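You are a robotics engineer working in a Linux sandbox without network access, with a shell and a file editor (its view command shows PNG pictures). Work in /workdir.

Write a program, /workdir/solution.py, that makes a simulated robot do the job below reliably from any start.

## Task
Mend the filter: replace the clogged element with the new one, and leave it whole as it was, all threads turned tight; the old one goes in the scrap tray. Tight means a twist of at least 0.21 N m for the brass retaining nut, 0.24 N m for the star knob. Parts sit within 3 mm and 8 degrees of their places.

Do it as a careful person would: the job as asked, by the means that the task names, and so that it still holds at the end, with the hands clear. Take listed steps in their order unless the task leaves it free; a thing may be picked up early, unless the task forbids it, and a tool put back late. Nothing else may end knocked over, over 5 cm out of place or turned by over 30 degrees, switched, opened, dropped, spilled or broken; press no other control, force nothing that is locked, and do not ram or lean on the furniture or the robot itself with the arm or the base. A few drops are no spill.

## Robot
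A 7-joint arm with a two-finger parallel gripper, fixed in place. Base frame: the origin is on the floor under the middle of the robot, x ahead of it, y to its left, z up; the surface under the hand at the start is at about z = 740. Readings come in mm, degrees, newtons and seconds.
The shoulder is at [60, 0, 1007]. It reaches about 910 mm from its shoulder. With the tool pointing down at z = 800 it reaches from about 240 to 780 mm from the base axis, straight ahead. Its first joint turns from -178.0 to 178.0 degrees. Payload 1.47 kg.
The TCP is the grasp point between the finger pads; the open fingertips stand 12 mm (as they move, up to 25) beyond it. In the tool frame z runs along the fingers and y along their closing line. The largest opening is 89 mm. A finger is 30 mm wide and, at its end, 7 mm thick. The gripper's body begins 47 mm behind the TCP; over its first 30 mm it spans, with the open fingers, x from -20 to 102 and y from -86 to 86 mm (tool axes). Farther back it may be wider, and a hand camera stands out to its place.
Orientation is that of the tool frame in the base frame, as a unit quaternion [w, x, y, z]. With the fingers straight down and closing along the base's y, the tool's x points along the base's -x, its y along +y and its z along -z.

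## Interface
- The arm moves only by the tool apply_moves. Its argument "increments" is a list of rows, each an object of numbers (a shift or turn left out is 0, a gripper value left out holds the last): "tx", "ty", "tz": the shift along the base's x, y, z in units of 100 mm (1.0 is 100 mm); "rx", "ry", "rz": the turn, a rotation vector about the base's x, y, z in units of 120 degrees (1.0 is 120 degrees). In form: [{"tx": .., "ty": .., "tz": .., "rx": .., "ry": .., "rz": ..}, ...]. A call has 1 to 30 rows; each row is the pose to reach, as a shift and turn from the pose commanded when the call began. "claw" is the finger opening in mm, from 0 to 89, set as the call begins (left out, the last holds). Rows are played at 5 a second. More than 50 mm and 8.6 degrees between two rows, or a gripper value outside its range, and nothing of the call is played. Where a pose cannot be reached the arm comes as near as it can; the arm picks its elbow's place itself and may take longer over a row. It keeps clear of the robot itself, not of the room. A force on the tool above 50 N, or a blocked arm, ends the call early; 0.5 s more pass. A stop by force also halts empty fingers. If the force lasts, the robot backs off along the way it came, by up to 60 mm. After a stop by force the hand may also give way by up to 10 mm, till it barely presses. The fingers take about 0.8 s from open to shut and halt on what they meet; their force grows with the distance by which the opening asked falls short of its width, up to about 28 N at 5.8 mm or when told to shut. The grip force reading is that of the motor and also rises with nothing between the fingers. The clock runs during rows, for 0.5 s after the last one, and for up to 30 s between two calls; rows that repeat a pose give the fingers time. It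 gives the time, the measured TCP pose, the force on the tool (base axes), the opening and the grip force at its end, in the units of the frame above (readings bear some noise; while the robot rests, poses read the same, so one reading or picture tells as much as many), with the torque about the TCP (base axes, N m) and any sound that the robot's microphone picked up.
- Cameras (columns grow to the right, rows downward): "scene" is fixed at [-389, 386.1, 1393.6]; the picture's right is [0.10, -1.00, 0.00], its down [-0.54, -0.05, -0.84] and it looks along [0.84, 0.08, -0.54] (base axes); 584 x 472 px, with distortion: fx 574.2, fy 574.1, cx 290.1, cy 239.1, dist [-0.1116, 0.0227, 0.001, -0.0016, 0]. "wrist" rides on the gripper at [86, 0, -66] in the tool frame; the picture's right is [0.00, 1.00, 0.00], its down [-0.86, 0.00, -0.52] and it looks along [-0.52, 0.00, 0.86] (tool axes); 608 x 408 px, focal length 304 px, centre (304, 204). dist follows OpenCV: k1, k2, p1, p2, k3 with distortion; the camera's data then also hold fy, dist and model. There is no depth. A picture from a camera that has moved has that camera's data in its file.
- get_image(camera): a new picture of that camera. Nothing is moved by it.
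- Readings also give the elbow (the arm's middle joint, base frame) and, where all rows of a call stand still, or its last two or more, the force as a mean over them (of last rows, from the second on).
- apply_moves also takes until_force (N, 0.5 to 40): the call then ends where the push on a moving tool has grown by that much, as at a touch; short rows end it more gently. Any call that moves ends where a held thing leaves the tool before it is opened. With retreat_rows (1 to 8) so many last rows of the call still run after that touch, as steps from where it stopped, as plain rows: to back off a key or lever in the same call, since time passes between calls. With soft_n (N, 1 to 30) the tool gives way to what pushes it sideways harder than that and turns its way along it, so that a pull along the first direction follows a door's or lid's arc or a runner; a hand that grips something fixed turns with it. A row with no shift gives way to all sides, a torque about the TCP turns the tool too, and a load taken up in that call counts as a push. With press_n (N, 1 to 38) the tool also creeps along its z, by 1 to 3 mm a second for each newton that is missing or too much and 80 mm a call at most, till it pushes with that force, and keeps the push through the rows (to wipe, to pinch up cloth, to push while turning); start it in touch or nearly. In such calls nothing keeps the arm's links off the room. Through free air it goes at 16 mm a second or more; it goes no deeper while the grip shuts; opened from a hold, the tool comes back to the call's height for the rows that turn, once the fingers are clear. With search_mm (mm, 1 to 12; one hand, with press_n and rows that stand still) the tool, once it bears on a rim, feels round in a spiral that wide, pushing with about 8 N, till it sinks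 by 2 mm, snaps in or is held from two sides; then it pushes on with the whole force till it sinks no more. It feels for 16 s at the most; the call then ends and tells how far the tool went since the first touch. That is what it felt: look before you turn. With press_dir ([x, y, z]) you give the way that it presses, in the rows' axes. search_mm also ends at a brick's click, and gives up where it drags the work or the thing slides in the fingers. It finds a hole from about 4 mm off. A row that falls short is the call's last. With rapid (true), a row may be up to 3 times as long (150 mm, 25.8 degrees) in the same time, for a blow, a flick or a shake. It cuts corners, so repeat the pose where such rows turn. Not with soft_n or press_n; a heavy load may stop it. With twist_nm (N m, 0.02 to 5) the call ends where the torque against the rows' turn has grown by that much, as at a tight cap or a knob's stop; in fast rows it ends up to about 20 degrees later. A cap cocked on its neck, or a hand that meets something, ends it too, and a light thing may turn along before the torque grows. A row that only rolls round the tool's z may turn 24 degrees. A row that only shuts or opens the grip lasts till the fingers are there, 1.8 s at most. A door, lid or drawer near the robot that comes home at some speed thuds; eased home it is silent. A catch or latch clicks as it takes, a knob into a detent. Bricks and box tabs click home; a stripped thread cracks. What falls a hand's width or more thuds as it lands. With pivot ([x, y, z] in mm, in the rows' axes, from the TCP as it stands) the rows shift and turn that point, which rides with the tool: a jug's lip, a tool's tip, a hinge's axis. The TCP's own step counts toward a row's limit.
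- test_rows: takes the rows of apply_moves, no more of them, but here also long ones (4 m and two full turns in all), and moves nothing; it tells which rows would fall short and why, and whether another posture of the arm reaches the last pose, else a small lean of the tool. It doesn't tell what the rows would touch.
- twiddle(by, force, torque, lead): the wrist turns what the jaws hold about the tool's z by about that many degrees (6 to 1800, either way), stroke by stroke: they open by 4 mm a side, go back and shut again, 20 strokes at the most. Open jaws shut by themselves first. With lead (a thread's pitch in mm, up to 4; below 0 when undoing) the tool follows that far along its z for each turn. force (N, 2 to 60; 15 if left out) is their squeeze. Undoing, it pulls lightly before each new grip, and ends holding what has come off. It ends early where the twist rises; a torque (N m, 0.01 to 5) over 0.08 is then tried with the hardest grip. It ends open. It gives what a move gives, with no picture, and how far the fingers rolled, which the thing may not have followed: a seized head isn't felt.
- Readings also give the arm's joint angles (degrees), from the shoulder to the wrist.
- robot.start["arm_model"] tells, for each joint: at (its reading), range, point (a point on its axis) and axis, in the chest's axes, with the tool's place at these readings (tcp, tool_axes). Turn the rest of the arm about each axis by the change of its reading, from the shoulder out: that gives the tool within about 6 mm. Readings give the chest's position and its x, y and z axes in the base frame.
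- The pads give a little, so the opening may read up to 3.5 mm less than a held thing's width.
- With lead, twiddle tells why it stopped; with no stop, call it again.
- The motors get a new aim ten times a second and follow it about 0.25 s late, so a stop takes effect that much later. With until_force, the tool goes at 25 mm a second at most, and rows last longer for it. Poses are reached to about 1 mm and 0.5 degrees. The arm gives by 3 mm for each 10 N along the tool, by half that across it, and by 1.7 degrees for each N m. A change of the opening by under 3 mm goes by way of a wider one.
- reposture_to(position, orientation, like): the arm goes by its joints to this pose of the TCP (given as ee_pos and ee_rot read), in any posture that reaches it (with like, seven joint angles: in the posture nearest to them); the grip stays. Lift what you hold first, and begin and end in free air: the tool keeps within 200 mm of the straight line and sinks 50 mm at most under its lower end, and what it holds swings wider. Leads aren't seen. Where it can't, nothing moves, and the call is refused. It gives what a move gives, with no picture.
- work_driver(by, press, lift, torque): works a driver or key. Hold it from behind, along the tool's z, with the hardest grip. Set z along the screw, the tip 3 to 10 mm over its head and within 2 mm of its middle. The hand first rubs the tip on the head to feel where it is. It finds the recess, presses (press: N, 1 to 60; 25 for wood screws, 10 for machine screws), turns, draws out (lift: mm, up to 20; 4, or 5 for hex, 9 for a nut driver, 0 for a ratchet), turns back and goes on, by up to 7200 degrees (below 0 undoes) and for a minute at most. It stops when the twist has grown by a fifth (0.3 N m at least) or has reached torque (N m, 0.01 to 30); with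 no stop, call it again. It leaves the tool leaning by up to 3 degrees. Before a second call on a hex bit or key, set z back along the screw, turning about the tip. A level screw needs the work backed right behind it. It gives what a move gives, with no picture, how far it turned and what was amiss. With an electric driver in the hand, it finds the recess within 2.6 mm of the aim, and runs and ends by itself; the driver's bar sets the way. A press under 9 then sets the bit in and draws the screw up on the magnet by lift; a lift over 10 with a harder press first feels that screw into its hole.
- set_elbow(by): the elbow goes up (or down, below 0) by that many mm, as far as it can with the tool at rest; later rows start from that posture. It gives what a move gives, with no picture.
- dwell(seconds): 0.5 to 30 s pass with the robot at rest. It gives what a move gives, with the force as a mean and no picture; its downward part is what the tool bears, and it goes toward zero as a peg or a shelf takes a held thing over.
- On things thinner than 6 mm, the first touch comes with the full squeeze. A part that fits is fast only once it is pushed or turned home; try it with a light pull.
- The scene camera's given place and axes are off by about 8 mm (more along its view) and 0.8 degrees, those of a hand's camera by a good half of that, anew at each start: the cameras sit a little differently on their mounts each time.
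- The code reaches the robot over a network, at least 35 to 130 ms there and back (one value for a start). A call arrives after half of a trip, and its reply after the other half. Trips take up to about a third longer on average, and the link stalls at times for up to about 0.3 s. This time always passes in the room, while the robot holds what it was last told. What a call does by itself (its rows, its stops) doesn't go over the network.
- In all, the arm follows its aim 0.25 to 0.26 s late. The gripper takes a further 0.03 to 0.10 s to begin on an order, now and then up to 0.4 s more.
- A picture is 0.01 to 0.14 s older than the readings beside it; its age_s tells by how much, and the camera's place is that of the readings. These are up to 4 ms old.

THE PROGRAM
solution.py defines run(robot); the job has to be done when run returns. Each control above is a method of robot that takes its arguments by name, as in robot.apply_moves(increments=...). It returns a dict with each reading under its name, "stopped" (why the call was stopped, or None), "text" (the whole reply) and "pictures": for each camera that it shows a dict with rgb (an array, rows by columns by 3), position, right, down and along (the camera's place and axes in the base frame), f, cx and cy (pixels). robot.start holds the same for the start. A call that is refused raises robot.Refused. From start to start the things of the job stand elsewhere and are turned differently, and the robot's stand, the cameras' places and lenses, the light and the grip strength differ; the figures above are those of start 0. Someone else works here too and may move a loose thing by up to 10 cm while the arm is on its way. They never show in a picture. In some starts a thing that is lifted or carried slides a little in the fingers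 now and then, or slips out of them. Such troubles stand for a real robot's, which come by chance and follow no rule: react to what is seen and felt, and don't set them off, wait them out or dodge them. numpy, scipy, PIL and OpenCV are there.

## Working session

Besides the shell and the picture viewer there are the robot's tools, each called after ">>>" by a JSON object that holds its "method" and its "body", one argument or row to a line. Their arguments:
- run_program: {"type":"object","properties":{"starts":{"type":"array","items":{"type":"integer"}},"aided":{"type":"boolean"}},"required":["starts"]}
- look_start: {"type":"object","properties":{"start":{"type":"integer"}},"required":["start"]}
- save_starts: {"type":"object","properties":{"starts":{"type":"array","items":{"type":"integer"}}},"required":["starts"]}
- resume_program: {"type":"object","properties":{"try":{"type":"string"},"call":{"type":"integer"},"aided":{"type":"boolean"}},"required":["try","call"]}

Start 0 reads:
t: 0.0
ee_pos: [197.6, 422.6, 1132.9]
ee_rot: [0.0, 0.0, 1.0, 0.0]
ft_force: [0.7, -0.3, -0.2]
wrist_torque: [-0.01, 0.0, 0.03]
finger_gap: 88.8
grip_force: 0.0
joint angles: [70.4, -5.2, 1.5, 95.5, 0.1, 89.7, -108.1]
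elbow: [68.5, 24.0, 1304.1]
chest position: [0.2, -0.1, 1007.1]
chest axes: [[1.0, 0.0, 0.0], [0.0, 1.0, 0.0], [0.0, 0.0, 1.0]]
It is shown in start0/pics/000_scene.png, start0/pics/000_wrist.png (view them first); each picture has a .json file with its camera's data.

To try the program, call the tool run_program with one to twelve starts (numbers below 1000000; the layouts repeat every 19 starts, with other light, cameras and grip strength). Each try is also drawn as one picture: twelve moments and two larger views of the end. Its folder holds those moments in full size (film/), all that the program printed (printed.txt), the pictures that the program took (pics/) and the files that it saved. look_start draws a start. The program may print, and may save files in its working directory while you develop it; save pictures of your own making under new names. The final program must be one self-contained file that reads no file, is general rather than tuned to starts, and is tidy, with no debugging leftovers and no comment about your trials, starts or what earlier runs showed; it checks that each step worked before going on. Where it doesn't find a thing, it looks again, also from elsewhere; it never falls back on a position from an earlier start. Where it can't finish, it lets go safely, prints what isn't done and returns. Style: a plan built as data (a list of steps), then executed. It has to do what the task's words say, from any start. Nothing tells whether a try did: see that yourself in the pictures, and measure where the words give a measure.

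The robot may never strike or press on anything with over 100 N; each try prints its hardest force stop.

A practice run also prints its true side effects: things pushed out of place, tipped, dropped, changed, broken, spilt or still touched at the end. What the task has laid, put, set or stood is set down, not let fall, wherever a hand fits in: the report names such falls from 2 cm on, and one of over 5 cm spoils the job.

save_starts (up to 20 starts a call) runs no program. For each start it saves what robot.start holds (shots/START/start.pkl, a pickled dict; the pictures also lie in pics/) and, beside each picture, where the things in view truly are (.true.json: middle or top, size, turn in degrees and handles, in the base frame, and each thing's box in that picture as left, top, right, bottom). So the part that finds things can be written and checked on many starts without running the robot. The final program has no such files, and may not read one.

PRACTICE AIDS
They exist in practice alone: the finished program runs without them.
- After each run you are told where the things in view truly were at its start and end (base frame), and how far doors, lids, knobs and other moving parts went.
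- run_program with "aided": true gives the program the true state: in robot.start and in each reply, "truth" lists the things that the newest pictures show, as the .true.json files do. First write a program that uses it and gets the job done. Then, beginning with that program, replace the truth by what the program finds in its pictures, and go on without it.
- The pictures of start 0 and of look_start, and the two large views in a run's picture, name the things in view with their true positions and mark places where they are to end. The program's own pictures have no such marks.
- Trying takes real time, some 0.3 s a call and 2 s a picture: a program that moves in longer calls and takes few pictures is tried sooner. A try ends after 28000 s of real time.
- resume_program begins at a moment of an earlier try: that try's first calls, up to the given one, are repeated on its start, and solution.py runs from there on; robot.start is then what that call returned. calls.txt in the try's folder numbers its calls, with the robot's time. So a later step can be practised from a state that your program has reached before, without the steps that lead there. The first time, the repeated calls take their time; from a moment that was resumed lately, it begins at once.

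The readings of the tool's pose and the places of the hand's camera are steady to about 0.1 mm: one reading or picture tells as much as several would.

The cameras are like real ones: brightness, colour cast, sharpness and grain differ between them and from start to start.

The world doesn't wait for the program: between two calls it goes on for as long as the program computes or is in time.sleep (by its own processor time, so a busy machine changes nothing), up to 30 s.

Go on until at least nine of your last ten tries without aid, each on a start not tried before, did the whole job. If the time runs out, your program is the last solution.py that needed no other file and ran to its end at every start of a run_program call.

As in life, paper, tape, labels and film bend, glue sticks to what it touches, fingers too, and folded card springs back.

```bash
cd /workdir; ls -laR . | head -50; cat start0/pics/*.json; nproc; python3 -V; python3 -c "import cv2, scipy, numpy; print(cv2.__version__, scipy.__version__, numpy.__version__)"
```

```text
.:
total 16
drwxr-xr-x  4 agent agent 4096 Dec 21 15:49 .
drwxr-xr-x 22 root  root  4096 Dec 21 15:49 ..
drwxr-xr-x  2 agent agent 4096 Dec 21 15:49 pics
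drwxr-xr-x  3 agent agent 4096 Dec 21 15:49 start0

./pics:
total 8
drwxr-xr-x 2 agent agent 4096 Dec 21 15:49 .
drwxr-xr-x 4 agent agent 4096 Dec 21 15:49 ..

./start0:
total 12
drwxr-xr-x 3 agent agent 4096 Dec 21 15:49 .
drwxr-xr-x 4 agent agent 4096 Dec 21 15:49 ..
drwxr-xr-x 2 agent agent 4096 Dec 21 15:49 pics

./start0/pics:
total 692
drwxr-xr-x 2 agent agent   4096 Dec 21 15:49 .
drwxr-xr-x 3 agent agent   4096 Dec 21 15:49 ..
-rw-r--r-- 1 agent agent    272 Jan  1  1970 000_scene.json
-rw-r--r-- 1 agent agent 350458 Jan  1  1970 000_scene.png
-rw-r--r-- 1 agent agent    193 Jan  1  1970 000_wrist.json
-rw-r--r-- 1 agent agent 336772 Jan  1  1970 000_wrist.png
{"position": [-389.0, 386.1, 1393.6], "right": [0.0985, -0.9951, 0.0], "down": [-0.5374, -0.0532, -0.8416], "along": [0.8376, 0.0829, -0.54], "f": 574.2, "cx": 290.1, "cy": 239.1, "fy": 574.1, "dist": [-0.1116, 0.0227, 0.001, -0.0016, 0], "model": "radial", "age_s": 0.04}{"position": [111.6, 423.2, 1198.3], "right": [-0.0014, 1.0, 0.0007], "down": [0.8557, 0.0009, 0.5175], "along": [0.5175, 0.0014, -0.8557], "f": 304.0, "cx": 304.0, "cy": 204.0, "age_s": 0.027}2
Python 3.13.15
4.12.0 1.16.1 2.3.5
```

View /workdir/start0/pics/000_scene.png

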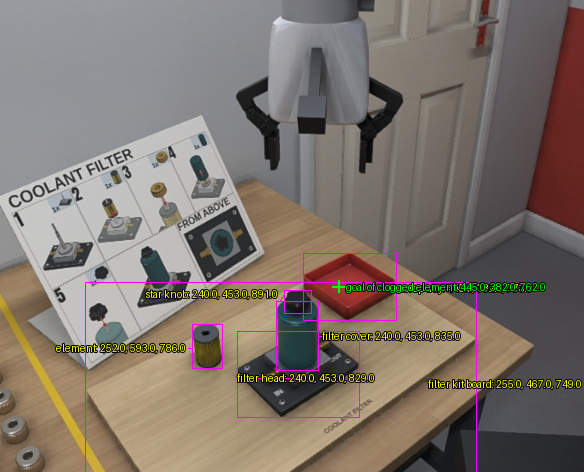

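View /workdir/start0/pics/000_wrist.png

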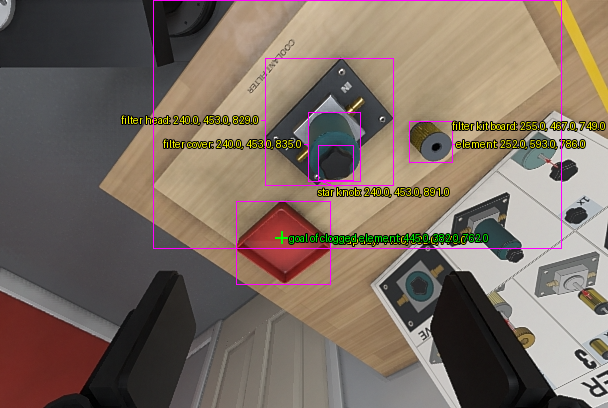

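>>> {"method": "save_starts", "body": {
  "starts": [0,1,2,3,4,5,6,7,8,9,10,11,12,13,14,15,16,17,18]
}}

```text
shots/0: start.pkl, pics/000_scene.true.json, pics/000_wrist.true.json
shots/1: start.pkl, pics/000_scene.true.json, pics/000_wrist.true.json
shots/2: start.pkl, pics/000_scene.true.json, pics/000_wrist.true.json
shots/3: start.pkl, pics/000_scene.true.json, pics/000_wrist.true.json
shots/4: start.pkl, pics/000_scene.true.json, pics/000_wrist.true.json
shots/5: start.pkl, pics/000_scene.true.json, pics/000_wrist.true.json
shots/6: start.pkl, pics/000_scene.true.json, pics/000_wrist.true.json
shots/7: start.pkl, pics/000_scene.true.json, pics/000_wrist.true.json
shots/8: start.pkl, pics/000_scene.true.json, pics/000_wrist.true.json
shots/9: start.pkl, pics/000_scene.true.json, pics/000_wrist.true.json
shots/10: start.pkl, pics/000_scene.true.json, pics/000_wrist.true.json
shots/11: start.pkl, pics/000_scene.true.json, pics/000_wrist.true.json
shots/12: start.pkl, pics/000_scene.true.json, pics/000_wrist.true.json
shots/13: start.pkl, pics/000_scene.true.json, pics/000_wrist.true.json
shots/14: start.pkl, pics/000_scene.true.json, pics/000_wrist.true.json
shots/15: start.pkl, pics/000_scene.true.json, pics/000_wrist.true.json
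shots/16: start.pkl, pics/000_scene.true.json, pics/000_wrist.true.json
shots/17: start.pkl, pics/000_scene.true.json, pics/000_wrist.true.json
shots/18: start.pkl, pics/000_scene.true.json, pics/000_wrist.true.json
```

```bash
cd /workdir; ls -R shots | head -30; cat shots/0/pics/*.true.json; python3 -c "
import pickle
d=pickle.load(open('shots/0/start.pkl','rb'))
for k,v in d.items():
    if k!='pictures': print(k, v)
for k,v in d['pictures'].items(): print(k, {a:b for a,b in v.items() if a!='rgb'})
"
```

```text
shots:
0
1
10
11
12
13
14
15
16
17
18
2
3
4
5
6
7
8
9

shots/0:
pics
start.pkl

shots/0/pics:
000_scene.json
000_scene.png
000_scene.true.json
000_wrist.json
{"time_s": 0.0, "things": [{"name": "element", "centre": [252.0, 593.0, 786.0], "size": [40.0, 40.0, 56.0], "yaw": -9.0, "tilt": 0, "foot_top_z": [758.0, 814.0], "box": [192, 324, 222, 368]}, {"name": "filter cover", "centre": [240.0, 453.0, 835.0], "size": [58.0, 58.0, 90.0], "yaw": -45.0, "tilt": 0, "foot_top_z": [790.0, 880.0], "box": [276, 301, 318, 370]}, {"name": "star knob", "centre": [240.0, 453.0, 891.0], "size": [36.0, 34.0, 23.0], "yaw": -45.0, "tilt": 0, "foot_top_z": [880.0, 903.0], "box": [284, 290, 311, 313]}, {"name": "scrap tray", "top": [445.0, 382.0, 762.0], "size": [110.0, 110.0], "yaw": -45.0}, {"name": "filter head", "centre": [240.0, 453.0, 829.0], "size": [150.0, 110.0, 142.0], "yaw": -45.0, "tilt": 0, "foot_top_z": [758.0, 900.0], "box": [237, 331, 359, 417]}, {"name": "filter kit board", "centre": [255.0, 467.0, 749.0], "size": [540.0, 300.0, 18.0], "yaw": -45.0, "tilt": 0, "foot_top_z": [740.0, 758.0], "box": [85, 282, 476, 486]}, {"name": "scrap tray", "centre": [445.0, 382.0, 773.0], "size": [120.0, 120.0, 30.0], "yaw": -45.0, "tilt": 0, "foot_top_z": [758.0, 788.0], "box":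 [303, 253, 396, 320]}]}{"time_s": 0.0, "things": [{"name": "element", "centre": [252.0, 593.0, 786.0], "size": [40.0, 40.0, 56.0], "yaw": -9.0, "tilt": 0, "foot_top_z": [758.0, 814.0], "box": [409, 121, 452, 162]}, {"name": "filter cover", "centre": [240.0, 453.0, 835.0], "size": [58.0, 58.0, 90.0], "yaw": -45.0, "tilt": 0, "foot_top_z": [790.0, 880.0], "box": [308, 112, 360, 181]}, {"name": "star knob", "centre": [240.0, 453.0, 891.0], "size": [36.0, 34.0, 23.0], "yaw": -45.0, "tilt": 0, "foot_top_z": [880.0, 903.0], "box": [318, 145, 353, 180]}, {"name": "scrap tray", "top": [445.0, 382.0, 762.0], "size": [110.0, 110.0], "yaw": -45.0}, {"name": "filter head", "centre": [240.0, 453.0, 829.0], "size": [150.0, 110.0, 142.0], "yaw": -45.0, "tilt": 0, "foot_top_z": [758.0, 900.0], "box": [265, 58, 393, 185]}, {"name": "filter kit board", "centre": [255.0, 467.0, 749.0], "size": [540.0, 300.0, 18.0], "yaw": -45.0, "tilt": 0, "foot_top_z": [740.0, 758.0], "box": [153, 0, 561, 248]}, {"name": "scrap tray", "centre": [445.0, 382.0, 773.0], "size": [120.0, 120.0, 30.0], "yaw": -45.0, "tilt": 0, "foot_top_z": [758.0, 788.0], "box": [236, 201, 330, 284]}]}stopped None
text t: 0.0
ee_pos: [197.6, 422.6, 1132.9]
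ee_rot: [0.0, 0.0, 1.0, 0.0]
ft_force: [0.7, -0.3, -0.2]
wrist_torque: [-0.01, 0.0, 0.03]
finger_gap: 88.8
grip_force: 0.0
joint angles: [70.4, -5.2, 1.5, 95.5, 0.1, 89.7, -108.1]
elbow: [68.5, 24.0, 1304.1]
chest position: [0.2, -0.1, 1007.1]
chest axes: [[1.0, 0.0, 0.0], [0.0, 1.0, 0.0], [0.0, 0.0, 1.0]]
t 0.0
ee_pos [197.6, 422.6, 1132.9]
ee_rot [0.0, 0.0, 1.0, 0.0]
ft_force [0.7, -0.3, -0.2]
wrist_torque [-0.01, 0.0, 0.03]
finger_gap 88.8
grip_force 0.0
joint angles [70.4, -5.2, 1.5, 95.5, 0.1, 89.7, -108.1]
elbow [68.5, 24.0, 1304.1]
chest position [0.2, -0.1, 1007.1]
chest axes [[1.0, 0.0, 0.0], [0.0, 1.0, 0.0], [0.0, 0.0, 1.0]]
arm_model {'at': [70.37, -5.23, 1.5, 95.48, 0.13, 89.74, -108.15], 'range': [[-175.0, 175.0], [-116.0, 118.0], [-175.0, 175.0], [-3.0, 181.0], [-175.0, 175.0], [-95.0, 178.0], [-175.0, 175.0]], 'point': [[60.0, 0.0, 0.0], [60.0, 0.0, 0.0], [51.0, -25.1, 291.8], [67.3, 24.6, 296.6], [173.9, 350.4, 372.5], [173.9, 350.4, 372.5], [197.6, 422.6, 275.5]], 'axis': [[0.0, 0.0, 1.0], [-0.9419, 0.336, 0.0], [-0.0306, -0.0858, 0.9958], [-0.9503, 0.3114, -0.0024], [0.3114, 0.9503, -0.0045], [-0.9503, 0.3114, -0.0001], [0.0001, 0.0001, -1.0]], 'slides': [False, False, False, False, False, False, False], 'tcp': [197.6, 422.6, 125.7], 'tool_axes': [[-1.0, -0.0001, -0.0001], [-0.0001, 1.0, 0.0001], [0.0001, 0.0001, -1.0]]}
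scene {'position': array([-389. ,  386.1, 1393.6]), 'right': array([ 0.0985, -0.9951,  0.    ]), 'down': array([-0.5374, -0.0532, -0.8416]), 'along': array([ 0.8376,  0.0829, -0.54  ]), 'f': 574.2, 'cx': 290.1, 'cy': 239.1, 'fy': 574.1, 'dist': array([-0.1116,  0.0227,  0.001 , -0.0016,  0.    ]), 'model': 'radial', 'age_s': 0.04}
wrist {'position': array([ 111.6,  423.2, 1198.3]), 'right': array([-1.4e-03,  1.0e+00,  7.0e-04]), 'down': array([0.8557, 0.0009, 0.5175]), 'along': array([ 0.5175,  0.0014, -0.8557]), 'f': 304.0, 'cx': 304.0, 'cy': 204.0, 'age_s': 0.027}
```

```bash
cd /workdir; mkdir -p my; cat > my/summ.py <<'E'
import pickle, json, numpy as np, cv2
for s in range(19):
    d=pickle.load(open(f'shots/{s}/start.pkl','rb'))
    th={}
    for c in ('scene','wrist'):
        for t in json.load(open(f'shots/{s}/pics/000_{c}.true.json'))['things']:
            if 'centre' in t: th[t['name']]=t
    print(s, d['ee_pos'], d['ee_rot'], d['joint angles'], d['chest position'])
    for n,t in th.items(): print('    ',n,t['centre'],t['size'],t['yaw'])
ims=[pickle.load(open(f'shots/{s}/start.pkl','rb'))['pictures'] for s in range(19)]
print([(i['scene']['rgb'].shape,i['wrist']['rgb'].shape,i['wrist']['f']) for i in ims])
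im=ims[0]['scene']['rgb']
cv2.imwrite('my/sheet.png',cv2.resize(im[100:380,0:280,::-1],None,fx=4,fy=4,interpolation=cv2.INTER_CUBIC))
E
python3 my/summ.py
```

```text
0 [197.6, 422.6, 1132.9] [0.0, 0.0, 1.0, 0.0] [70.4, -5.2, 1.5, 95.5, 0.1, 89.7, -108.1] [0.2, -0.1, 1007.1]
     element [252.0, 593.0, 786.0] [40.0, 40.0, 56.0] -9.0
     filter cover [240.0, 453.0, 835.0] [58.0, 58.0, 90.0] -45.0
     star knob [240.0, 453.0, 891.0] [36.0, 34.0, 23.0] -45.0
     filter head [240.0, 453.0, 829.0] [150.0, 110.0, 142.0] -45.0
     filter kit board [255.0, 467.0, 749.0] [540.0, 300.0, 18.0] -45.0
     scrap tray [445.0, 382.0, 773.0] [120.0, 120.0, 30.0] -45.0
1 [369.9, 385.2, 1111.1] [0.0, 0.0, 1.0, 0.0] [51.0, 4.0, 0.1, 88.5, 0.0, 87.5, -128.9] [-0.0, -0.0, 1006.9]
     element [502.0, 439.0, 786.0] [40.0, 40.0, 56.0] 24.0
     filter cover [440.0, 200.0, 835.0] [58.0, 58.0, 90.0] -90.0
     star knob [440.0, 200.0, 891.0] [36.0, 34.0, 23.0] -90.0
     filter head [440.0, 200.0, 829.0] [150.0, 110.0, 142.0] -90.0
     filter kit board [460.0, 200.0, 749.0] [540.0, 300.0, 18.0] -90.0
     knurled collet nut [540.0, 580.0, 752.0] [34.0, 34.0, 24.0] 90.0
2 [200.0, 374.0, 1163.8] [0.0, 0.0, 1.0, 0.0] [68.5, -12.3, 0.9, 97.5, 0.2, 94.9, -110.7] [0.0, -0.1, 1007.0]
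     element [328.0, 691.0, 760.0] [40.0, 40.0, 56.0] -44.0
     filter cover [311.0, 382.0, 835.0] [58.0, 58.0, 90.0] -45.0
     star knob [311.0, 382.0, 891.0] [36.0, 34.0, 23.0] -45.0
     filter head [311.0, 382.0, 829.0] [150.0, 110.0, 142.0] -45.0
     filter kit board [325.0, 396.0, 749.0] [540.0, 300.0, 18.0] -45.0
3 [399.3, -234.4, 1057.7] [0.0, 0.0, 1.0, 0.0] [-40.0, -13.1, 4.8, 115.7, 1.1, 77.3, 144.3] [-0.0, -0.0, 1007.2]
     element [631.0, 286.0, 768.0] [40.0, 40.0, 56.0] 134.0
     filter cover [440.0, 100.0, 835.0] [58.0, 58.0, 90.0] -90.0
     star knob [440.0, 100.0, 891.0] [36.0, 34.0, 23.0] -90.0
     scrap tray [535.0, -95.0, 773.0] [120.0, 120.0, 30.0] -90.0
     filter head [440.0, 100.0, 829.0] [150.0, 110.0, 142.0] -90.0
4 [473.9, 66.0, 1063.2] [0.0, 0.0, 1.0, 0.0] [89.5, -33.9, -61.6, 111.8, -29.4, 86.4, -145.4] [-0.0, -0.0, 1006.9]
     element [537.0, 148.0, 786.0] [40.0, 40.0, 56.0] -90.0
     filter cover [440.0, 100.0, 835.0] [58.0, 58.0, 90.0] -90.0
     star knob [440.0, 100.0, 891.0] [36.0, 34.0, 23.0] -90.0
     filter head [440.0, 100.0, 829.0] [150.0, 110.0, 142.0] -90.0
     filter kit board [460.0, 100.0, 749.0] [540.0, 300.0, 18.0] -90.0
     scrap tray [535.0, -95.0, 773.0] [120.0, 120.0, 30.0] -90.0
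     filter leaflet [768.0, 209.0, 873.0] [420.0, 193.0, 265.0] -82.0
5 [377.5, -219.3, 1136.1] [0.0, -0.002, 1.0, 0.0] [-39.0, -16.4, 3.5, 106.0, 1.0, 90.4, 144.3] [-0.0, 0.0, 1007.0]
     element [475.0, 264.0, 786.0] [40.0, 40.0, 56.0] -49.0
     filter cover [440.0, 100.0, 835.0] [58.0, 58.0, 90.0] -90.0
     star knob [440.0, 100.0, 891.0] [36.0, 34.0, 23.0] -90.0
     scrap tray [535.0, -95.0, 773.0] [120.0, 120.0, 30.0] -90.0
6 [-40.3, 377.7, 1123.4] [0.0, 0.0, 1.0, 0.0] [103.6, -15.9, 1.1, 107.7, 0.3, 88.3, -75.4] [0.2, 0.1, 1007.0]
     element [279.0, 569.0, 786.0] [40.0, 40.0, 56.0] -94.0
     filter cover [240.0, 453.0, 835.0] [58.0, 58.0, 90.0] -45.0
     star knob [240.0, 453.0, 891.0] [36.0, 34.0, 23.0] -45.0
7 [398.8, 234.6, 1154.6] [0.0, 0.0, 1.0, 0.0] [43.0, -10.5, -7.1, 97.2, -1.3, 93.2, -144.1] [0.2, -0.0, 1007.0]
     element [245.0, 780.0, 786.0] [40.0, 40.0, 56.0] -178.0
     filter cover [276.0, 559.0, 835.0] [58.0, 58.0, 90.0] -45.0
     star knob [276.0, 559.0, 891.0] [36.0, 34.0, 23.0] -45.0
8 [444.6, 266.1, 1100.6] [0.0, 0.0, 1.0, 0.0] [34.1, -1.7, 0.6, 97.0, 0.0, 84.8, -145.3] [-0.2, -0.3, 1007.1]
     element [148.0, 589.0, 786.0] [40.0, 40.0, 56.0] 123.0
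     filter cover [240.0, 523.0, 835.0] [58.0, 58.0, 90.0] -45.0
     star knob [240.0, 523.0, 891.0] [36.0, 34.0, 23.0] -45.0
     scrap tray [445.0, 453.0, 773.0] [120.0, 120.0, 30.0] -45.0
9 [469.0, 255.6, 1150.9] [0.0, 0.0, 1.0, 0.0] [23.8, 3.4, 8.7, 82.6, -0.5, 94.0, -147.6] [0.1, -0.0, 1006.9]
     element [253.0, 735.0, 786.0] [40.0, 40.0, 56.0] -61.0
     filter cover [276.0, 488.0, 835.0] [58.0, 58.0, 90.0] -45.0
     star knob [276.0, 488.0, 891.0] [36.0, 34.0, 23.0] -45.0
     scrap tray [481.0, 417.0, 773.0] [120.0, 120.0, 30.0] -45.0
10 [419.1, 190.7, 1142.7] [0.001, 0.0, 1.0, 0.0] [64.6, -14.5, -30.5, 100.8, -7.4, 91.7, -145.2] [0.0, 0.0, 1007.0]
     element [217.0, 804.0, 759.0] [40.0, 40.0, 56.0] 131.0
     filter cover [170.0, 523.0, 835.0] [58.0, 58.0, 90.0] -45.0
     star knob [170.0, 523.0, 891.0] [36.0, 34.0, 23.0] -45.0
11 [395.7, 283.4, 1144.9] [0.0, 0.0, 1.0, 0.0] [40.1, -5.7, 0.1, 93.9, 0.0, 91.8, -139.8] [0.1, 0.2, 1007.0]
     element [95.0, 621.0, 786.0] [40.0, 40.0, 56.0] -155.0
     filter cover [205.0, 488.0, 835.0] [58.0, 58.0, 90.0] -45.0
     star knob [205.0, 488.0, 891.0] [36.0, 34.0, 23.0] -45.0
     scrap tray [410.0, 417.0, 773.0] [120.0, 120.0, 30.0] -45.0
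12 [402.0, 187.7, 1082.3] [0.0, 0.0, 1.0, 0.0] [66.0, -20.5, -30.6, 115.3, -10.4, 82.6, -141.6] [-0.0, -0.0, 1007.0]
     element [484.0, 251.0, 786.0] [40.0, 40.0, 56.0] -141.0
     filter cover [440.0, 50.0, 835.0] [58.0, 58.0, 90.0] -90.0
     star knob [440.0, 50.0, 891.0] [36.0, 34.0, 23.0] -90.0
     filter head [440.0, 50.0, 829.0] [150.0, 110.0, 142.0] -90.0
     filter kit board [460.0, 50.0, 749.0] [540.0, 300.0, 18.0] -90.0
     knurled collet nut [540.0, 430.0, 752.0] [34.0, 34.0, 24.0] 90.0
13 [144.4, 450.4, 1077.9] [0.0, 0.0, 1.0, 0.0] [78.6, -4.1, 0.8, 103.3, 0.1, 80.8, -100.6] [0.1, 0.1, 1007.1]
     element [142.0, 558.0, 786.0] [40.0, 40.0, 56.0] -71.0
     filter cover [240.0, 453.0, 835.0] [58.0, 58.0, 90.0] -45.0
     star knob [240.0, 453.0, 891.0] [36.0, 34.0, 23.0] -45.0
     filter head [240.0, 453.0, 829.0] [150.0, 110.0, 142.0] -45.0
     filter kit board [255.0, 467.0, 749.0] [540.0, 300.0, 18.0] -45.0
     scrap tray [445.0, 382.0, 773.0] [120.0, 120.0, 30.0] -45.0
14 [204.6, 320.8, 1089.9] [0.0, 0.0, 1.0, 0.0] [65.4, -24.3, 0.3, 120.4, 0.1, 84.0, -114.4] [0.1, 0.1, 1007.0]
     element [243.0, 724.0, 786.0] [40.0, 40.0, 56.0] -123.0
     filter cover [205.0, 559.0, 835.0] [58.0, 58.0, 90.0] -45.0
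     star knob [205.0, 559.0, 891.0] [36.0, 34.0, 23.0] -45.0
     filter head [205.0, 559.0, 829.0] [150.0, 110.0, 142.0] -45.0
     scrap tray [410.0, 488.0, 773.0] [120.0, 120.0, 30.0] -45.0
     filter kit board [219.0, 573.0, 749.0] [540.0, 300.0, 18.0] -45.0
15 [442.5, 191.1, 1134.3] [0.0, 0.0, 1.0, 0.0] [61.7, -10.1, -31.0, 98.5, -5.2, 90.1, -148.9] [-0.1, 0.0, 1007.0]
     element [490.0, 386.0, 786.0] [40.0, 40.0, 56.0] 99.0
     filter cover [440.0, 250.0, 835.0] [58.0, 58.0, 90.0] -90.0
     star knob [440.0, 250.0, 891.0] [36.0, 34.0, 23.0] -90.0
     filter head [440.0, 250.0, 829.0] [150.0, 110.0, 142.0] -90.0
     filter kit board [460.0, 250.0, 749.0] [540.0, 300.0, 18.0] -90.0
     scrap tray [535.0, 55.0, 773.0] [120.0, 120.0, 30.0] -90.0
16 [397.1, 66.2, 1079.4] [0.0, 0.0, 1.0, 0.0] [83.0, -47.2, -46.4, 121.2, -32.2, 94.7, -135.5] [-0.0, -0.1, 1006.9]
     element [589.0, 228.0, 786.0] [40.0, 40.0, 56.0] 95.0
     filter cover [440.0, 150.0, 835.0] [58.0, 58.0, 90.0] -90.0
     star knob [440.0, 150.0, 891.0] [36.0, 34.0, 23.0] -90.0
     filter head [440.0, 150.0, 829.0] [150.0, 110.0, 142.0] -90.0
     filter kit board [460.0, 150.0, 749.0] [540.0, 300.0, 18.0] -90.0
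     scrap tray [535.0, -45.0, 773.0] [120.0, 120.0, 30.0] -90.0
17 [377.3, 104.4, 1068.5] [0.0, 0.0, 1.0, 0.0] [69.0, -37.7, -36.3, 125.8, -21.3, 86.4, -139.8] [-0.2, 0.0, 1007.0]
     element [452.0, 219.0, 786.0] [40.0, 40.0, 56.0] -34.0
     filter cover [440.0, 100.0, 835.0] [58.0, 58.0, 90.0] -90.0
     star knob [440.0, 100.0, 891.0] [36.0, 34.0, 23.0] -90.0
     filter head [440.0, 100.0, 829.0] [150.0, 110.0, 142.0] -90.0
     filter kit board [460.0, 100.0, 749.0] [540.0, 300.0, 18.0] -90.0
     scrap tray [535.0, -95.0, 773.0] [120.0, 120.0, 30.0] -90.0
18 [-8.7, 356.2, 1133.4] [0.0, 0.0, 1.0, 0.0] [100.3, -20.8, 0.5, 110.3, 0.2, 90.5, -79.2] [0.0, 0.1, 1007.1]
     element [329.0, 671.0, 786.0] [40.0, 40.0, 56.0] -132.0
     filter cover [311.0, 523.0, 835.0] [58.0, 58.0, 90.0] -45.0
     star knob [311.0, 523.0, 891.0] [36.0, 34.0, 23.0] -45.0
[((472, 584, 3), (408, 608, 3), 304.0), ((472, 584, 3), (408, 608, 3), 304.0), ((472, 584, 3), (408, 608, 3), 304.0), ((472, 584, 3), (408, 608, 3), 304.0), ((472, 584, 3), (408, 608, 3), 304.0), ((472, 584, 3), (408, 608, 3), 304.0), ((472, 584, 3), (408, 608, 3), 304.0), ((472, 584, 3), (408, 608, 3), 304.0), ((472, 584, 3), (408, 608, 3), 304.0), ((472, 584, 3), (408, 608, 3), 304.0), ((472, 584, 3), (408, 608, 3), 304.0), ((472, 584, 3), (408, 608, 3), 304.0), ((472, 584, 3), (408, 608, 3), 304.0), ((472, 584, 3), (408, 608, 3), 304.0), ((472, 584, 3), (408, 608, 3), 304.0), ((472, 584, 3), (408, 608, 3), 304.0), ((472, 584, 3), (408, 608, 3), 304.0), ((472, 584, 3), (408, 608, 3), 304.0), ((472, 584, 3), (408, 608, 3), 304.0)]
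```

View /workdir/my/sheet.png

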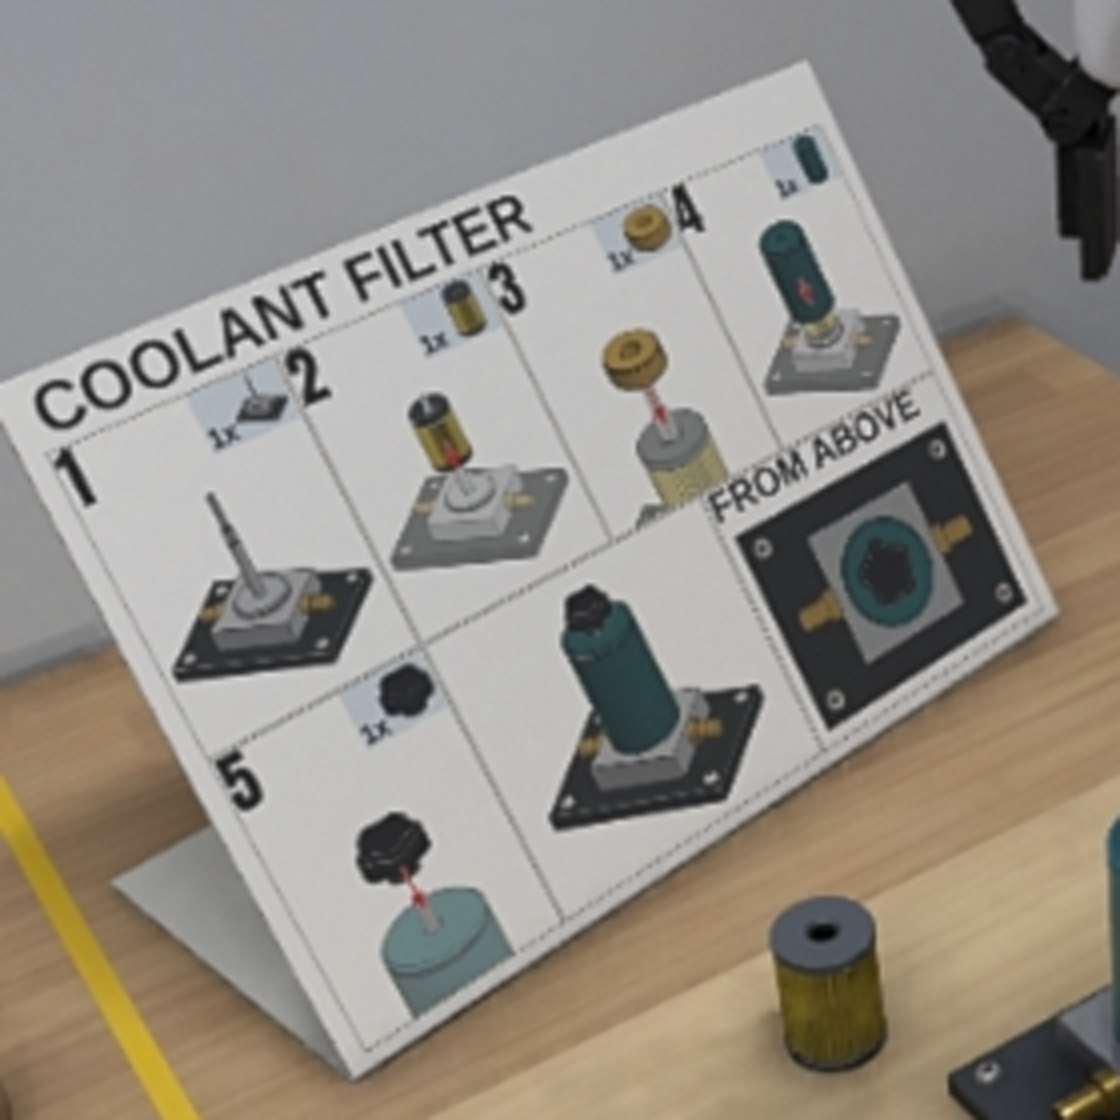

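```bash
cd /workdir; cat > my/mont.py <<'E'
import pickle, json, numpy as np, cv2
ims=[pickle.load(open(f'shots/{s}/start.pkl','rb'))['pictures'] for s in range(19)]
for cam in ('scene','wrist'):
  for k,rng in enumerate((range(0,9),range(9,19))):
    L=[]
    for s in rng:
        im=ims[s][cam]['rgb'][:,:,::-1].copy()
        cv2.putText(im,str(s),(10,30),0,1,(0,0,255),2)
        L.append(im)
    while len(L)%3: L.append(np.zeros_like(L[0]))
    cv2.imwrite(f'my/m_{cam}{k}.png',np.vstack([np.hstack(L[i:i+3]) for i in range(0,len(L),3)]))
for s in range(19):
    p=ims[s]['scene']; print(s,p['position'],p['along'],p['f'],p['dist'])
    for c in ('scene','wrist'):
        for t in json.load(open(f'shots/{s}/pics/000_{c}.true.json'))['things']:
            if t['name']=='element' and c=='scene': print('    ',t)
E
python3 my/mont.py
```

```text
0 [-389.   386.1 1393.6] [ 0.8376  0.0829 -0.54  ] 574.2 [-0.1116  0.0227  0.001  -0.0016  0.    ]
     {'name': 'element', 'centre': [252.0, 593.0, 786.0], 'size': [40.0, 40.0, 56.0], 'yaw': -9.0, 'tilt': 0, 'foot_top_z': [758.0, 814.0], 'box': [192, 324, 222, 368]}
1 [  61.1 -351.7 1887.1] [ 0.3848  0.4548 -0.8032] 574.2 [-0.1116  0.0227  0.001  -0.0016  0.    ]
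     {'name': 'element', 'centre': [502.0, 439.0, 786.0], 'size': [40.0, 40.0, 56.0], 'yaw': 24.0, 'tilt': 0, 'foot_top_z': [758.0, 814.0], 'box': [216, 202, 235, 229]}
2 [-654.9  427.1 1560.8] [ 0.8506 -0.0208 -0.5253] 574.2 [-0.1116  0.0227  0.001  -0.0016  0.    ]
     {'name': 'element', 'centre': [328.0, 691.0, 760.0], 'size': [40.0, 40.0, 56.0], 'yaw': -44.0, 'tilt': 90, 'foot_top_z': [736.0, 784.0], 'box': [140, 302, 169, 329]}
3 [-105.1  657.2 1788.5] [ 0.5042 -0.5078 -0.6985] 574.2 [-0.1116  0.0227  0.001  -0.0016  0.    ]
     {'name': 'element', 'centre': [631.0, 286.0, 768.0], 'size': [40.0, 40.0, 56.0], 'yaw': 134.0, 'tilt': 0, 'foot_top_z': [740.0, 796.0], 'box': [163, 302, 185, 332]}
4 [ -46.8  494.4 1477.5] [ 0.6379 -0.4888 -0.5951] 572.9 [-0.1116  0.0227  0.001  -0.0016  0.    ]
     {'name': 'element', 'centre': [537.0, 148.0, 786.0], 'size': [40.0, 40.0, 56.0], 'yaw': -90.0, 'tilt': 0, 'foot_top_z': [758.0, 814.0], 'box': [227, 322, 251, 362]}
5 [ 132.9  426.9 1600.9] [ 0.3915 -0.4417 -0.8072] 523.7 [-0.1116  0.0227  0.001  -0.0016  0.    ]
     {'name': 'element', 'centre': [475.0, 264.0, 786.0], 'size': [40.0, 40.0, 56.0], 'yaw': -49.0, 'tilt': 0, 'foot_top_z': [758.0, 814.0], 'box': [191, 344, 219, 381]}
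6 [ 739.1 -347.1 1732.3] [-0.3775  0.6441 -0.6653] 574.2 [-0.1116  0.0227  0.001  -0.0016  0.    ]
     {'name': 'element', 'centre': [279.0, 569.0, 786.0], 'size': [40.0, 40.0, 56.0], 'yaw': -94.0, 'tilt': 0, 'foot_top_z': [758.0, 814.0], 'box': [308, 226, 325, 255]}
7 [-325.1  685.5 1422.5] [ 0.8039 -0.1769 -0.5678] 565.3 [-0.1116  0.0227  0.001  -0.0016  0.    ]
     {'name': 'element', 'centre': [245.0, 780.0, 786.0], 'size': [40.0, 40.0, 56.0], 'yaw': -178.0, 'tilt': 0, 'foot_top_z': [758.0, 814.0], 'box': [137, 368, 170, 414]}
8 [-481.7  810.3 1906.4] [ 0.6281 -0.1902 -0.7545] 574.2 [-0.1116  0.0227  0.001  -0.0016  0.    ]
     {'name': 'element', 'centre': [148.0, 589.0, 786.0], 'size': [40.0, 40.0, 56.0], 'yaw': 123.0, 'tilt': 0, 'foot_top_z': [758.0, 814.0], 'box': [298, 330, 316, 358]}
9 [-315.2  640.6 1458.8] [ 0.7791 -0.2068 -0.5918] 571.0 [-0.1116  0.0227  0.001  -0.0016  0.    ]
     {'name': 'element', 'centre': [253.0, 735.0, 786.0], 'size': [40.0, 40.0, 56.0], 'yaw': -61.0, 'tilt': 0, 'foot_top_z': [758.0, 814.0], 'box': [104, 371, 138, 418]}
10 [-212.1  857.1 1592.8] [ 0.5482 -0.4127 -0.7274] 468.0 [-0.1116  0.0227  0.001  -0.0016  0.    ]
     {'name': 'element', 'centre': [217.0, 804.0, 759.0], 'size': [40.0, 40.0, 56.0], 'yaw': 131.0, 'tilt': 90, 'foot_top_z': [735.0, 784.0], 'box': [157, 385, 193, 413]}
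11 [ 453.6 -181.7 1396.9] [-0.2556  0.7973 -0.5468] 539.4 [-0.1116  0.0227  0.001  -0.0016  0.    ]
     {'name': 'element', 'centre': [95.0, 621.0, 786.0], 'size': [40.0, 40.0, 56.0], 'yaw': -155.0, 'tilt': 0, 'foot_top_z': [758.0, 814.0], 'box': [230, 241, 251, 275]}
12 [ 194.2 -556.2 1478.6] [ 0.3284  0.6844 -0.6509] 532.2 [-0.1116  0.0227  0.001  -0.0016  0.    ]
     {'name': 'element', 'centre': [484.0, 251.0, 786.0], 'size': [40.0, 40.0, 56.0], 'yaw': -141.0, 'tilt': 0, 'foot_top_z': [758.0, 814.0], 'box': [235, 209, 256, 242]}
13 [-287.4  742.6 1485.2] [ 0.6395 -0.3724 -0.6726] 574.2 [-0.1116  0.0227  0.001  -0.0016  0.    ]
     {'name': 'element', 'centre': [142.0, 558.0, 786.0], 'size': [40.0, 40.0, 56.0], 'yaw': -71.0, 'tilt': 0, 'foot_top_z': [758.0, 814.0], 'box': [251, 360, 281, 406]}
14 [-411.5  715.2 1902.4] [ 0.5828 -0.1418 -0.8002] 574.2 [-0.1116  0.0227  0.001  -0.0016  0.    ]
     {'name': 'element', 'centre': [243.0, 724.0, 786.0], 'size': [40.0, 40.0, 56.0], 'yaw': -123.0, 'tilt': 0, 'foot_top_z': [758.0, 814.0], 'box': [208, 306, 228, 334]}
15 [ 382.4  772.3 1540.7] [ 0.0991 -0.6532 -0.7506] 505.2 [-0.1116  0.0227  0.001  -0.0016  0.    ]
     {'name': 'element', 'centre': [490.0, 386.0, 786.0], 'size': [40.0, 40.0, 56.0], 'yaw': 99.0, 'tilt': 0, 'foot_top_z': [758.0, 814.0], 'box': [243, 342, 269, 380]}
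16 [-174.8  650.1 1717. ] [ 0.5579 -0.5056 -0.6581] 574.2 [-0.1116  0.0227  0.001  -0.0016  0.    ]
     {'name': 'element', 'centre': [589.0, 228.0, 786.0], 'size': [40.0, 40.0, 56.0], 'yaw': 95.0, 'tilt': 0, 'foot_top_z': [758.0, 814.0], 'box': [188, 275, 208, 305]}
17 [ 130.7 -363.8 1571.4] [ 0.4561  0.4831 -0.7474] 574.2 [-0.1116  0.0227  0.001  -0.0016  0.    ]
     {'name': 'element', 'centre': [452.0, 219.0, 786.0], 'size': [40.0, 40.0, 56.0], 'yaw': -34.0, 'tilt': 0, 'foot_top_z': [758.0, 814.0], 'box': [183, 238, 209, 276]}
18 [ 781.5 -118.7 1385.5] [-0.5165  0.6813 -0.5188] 528.8 [-0.1116  0.0227  0.001  -0.0016  0.    ]
     {'name': 'element', 'centre': [329.0, 671.0, 786.0], 'size': [40.0, 40.0, 56.0], 'yaw': -132.0, 'tilt': 0, 'foot_top_z': [758.0, 814.0], 'box': [334, 248, 355, 281]}
```

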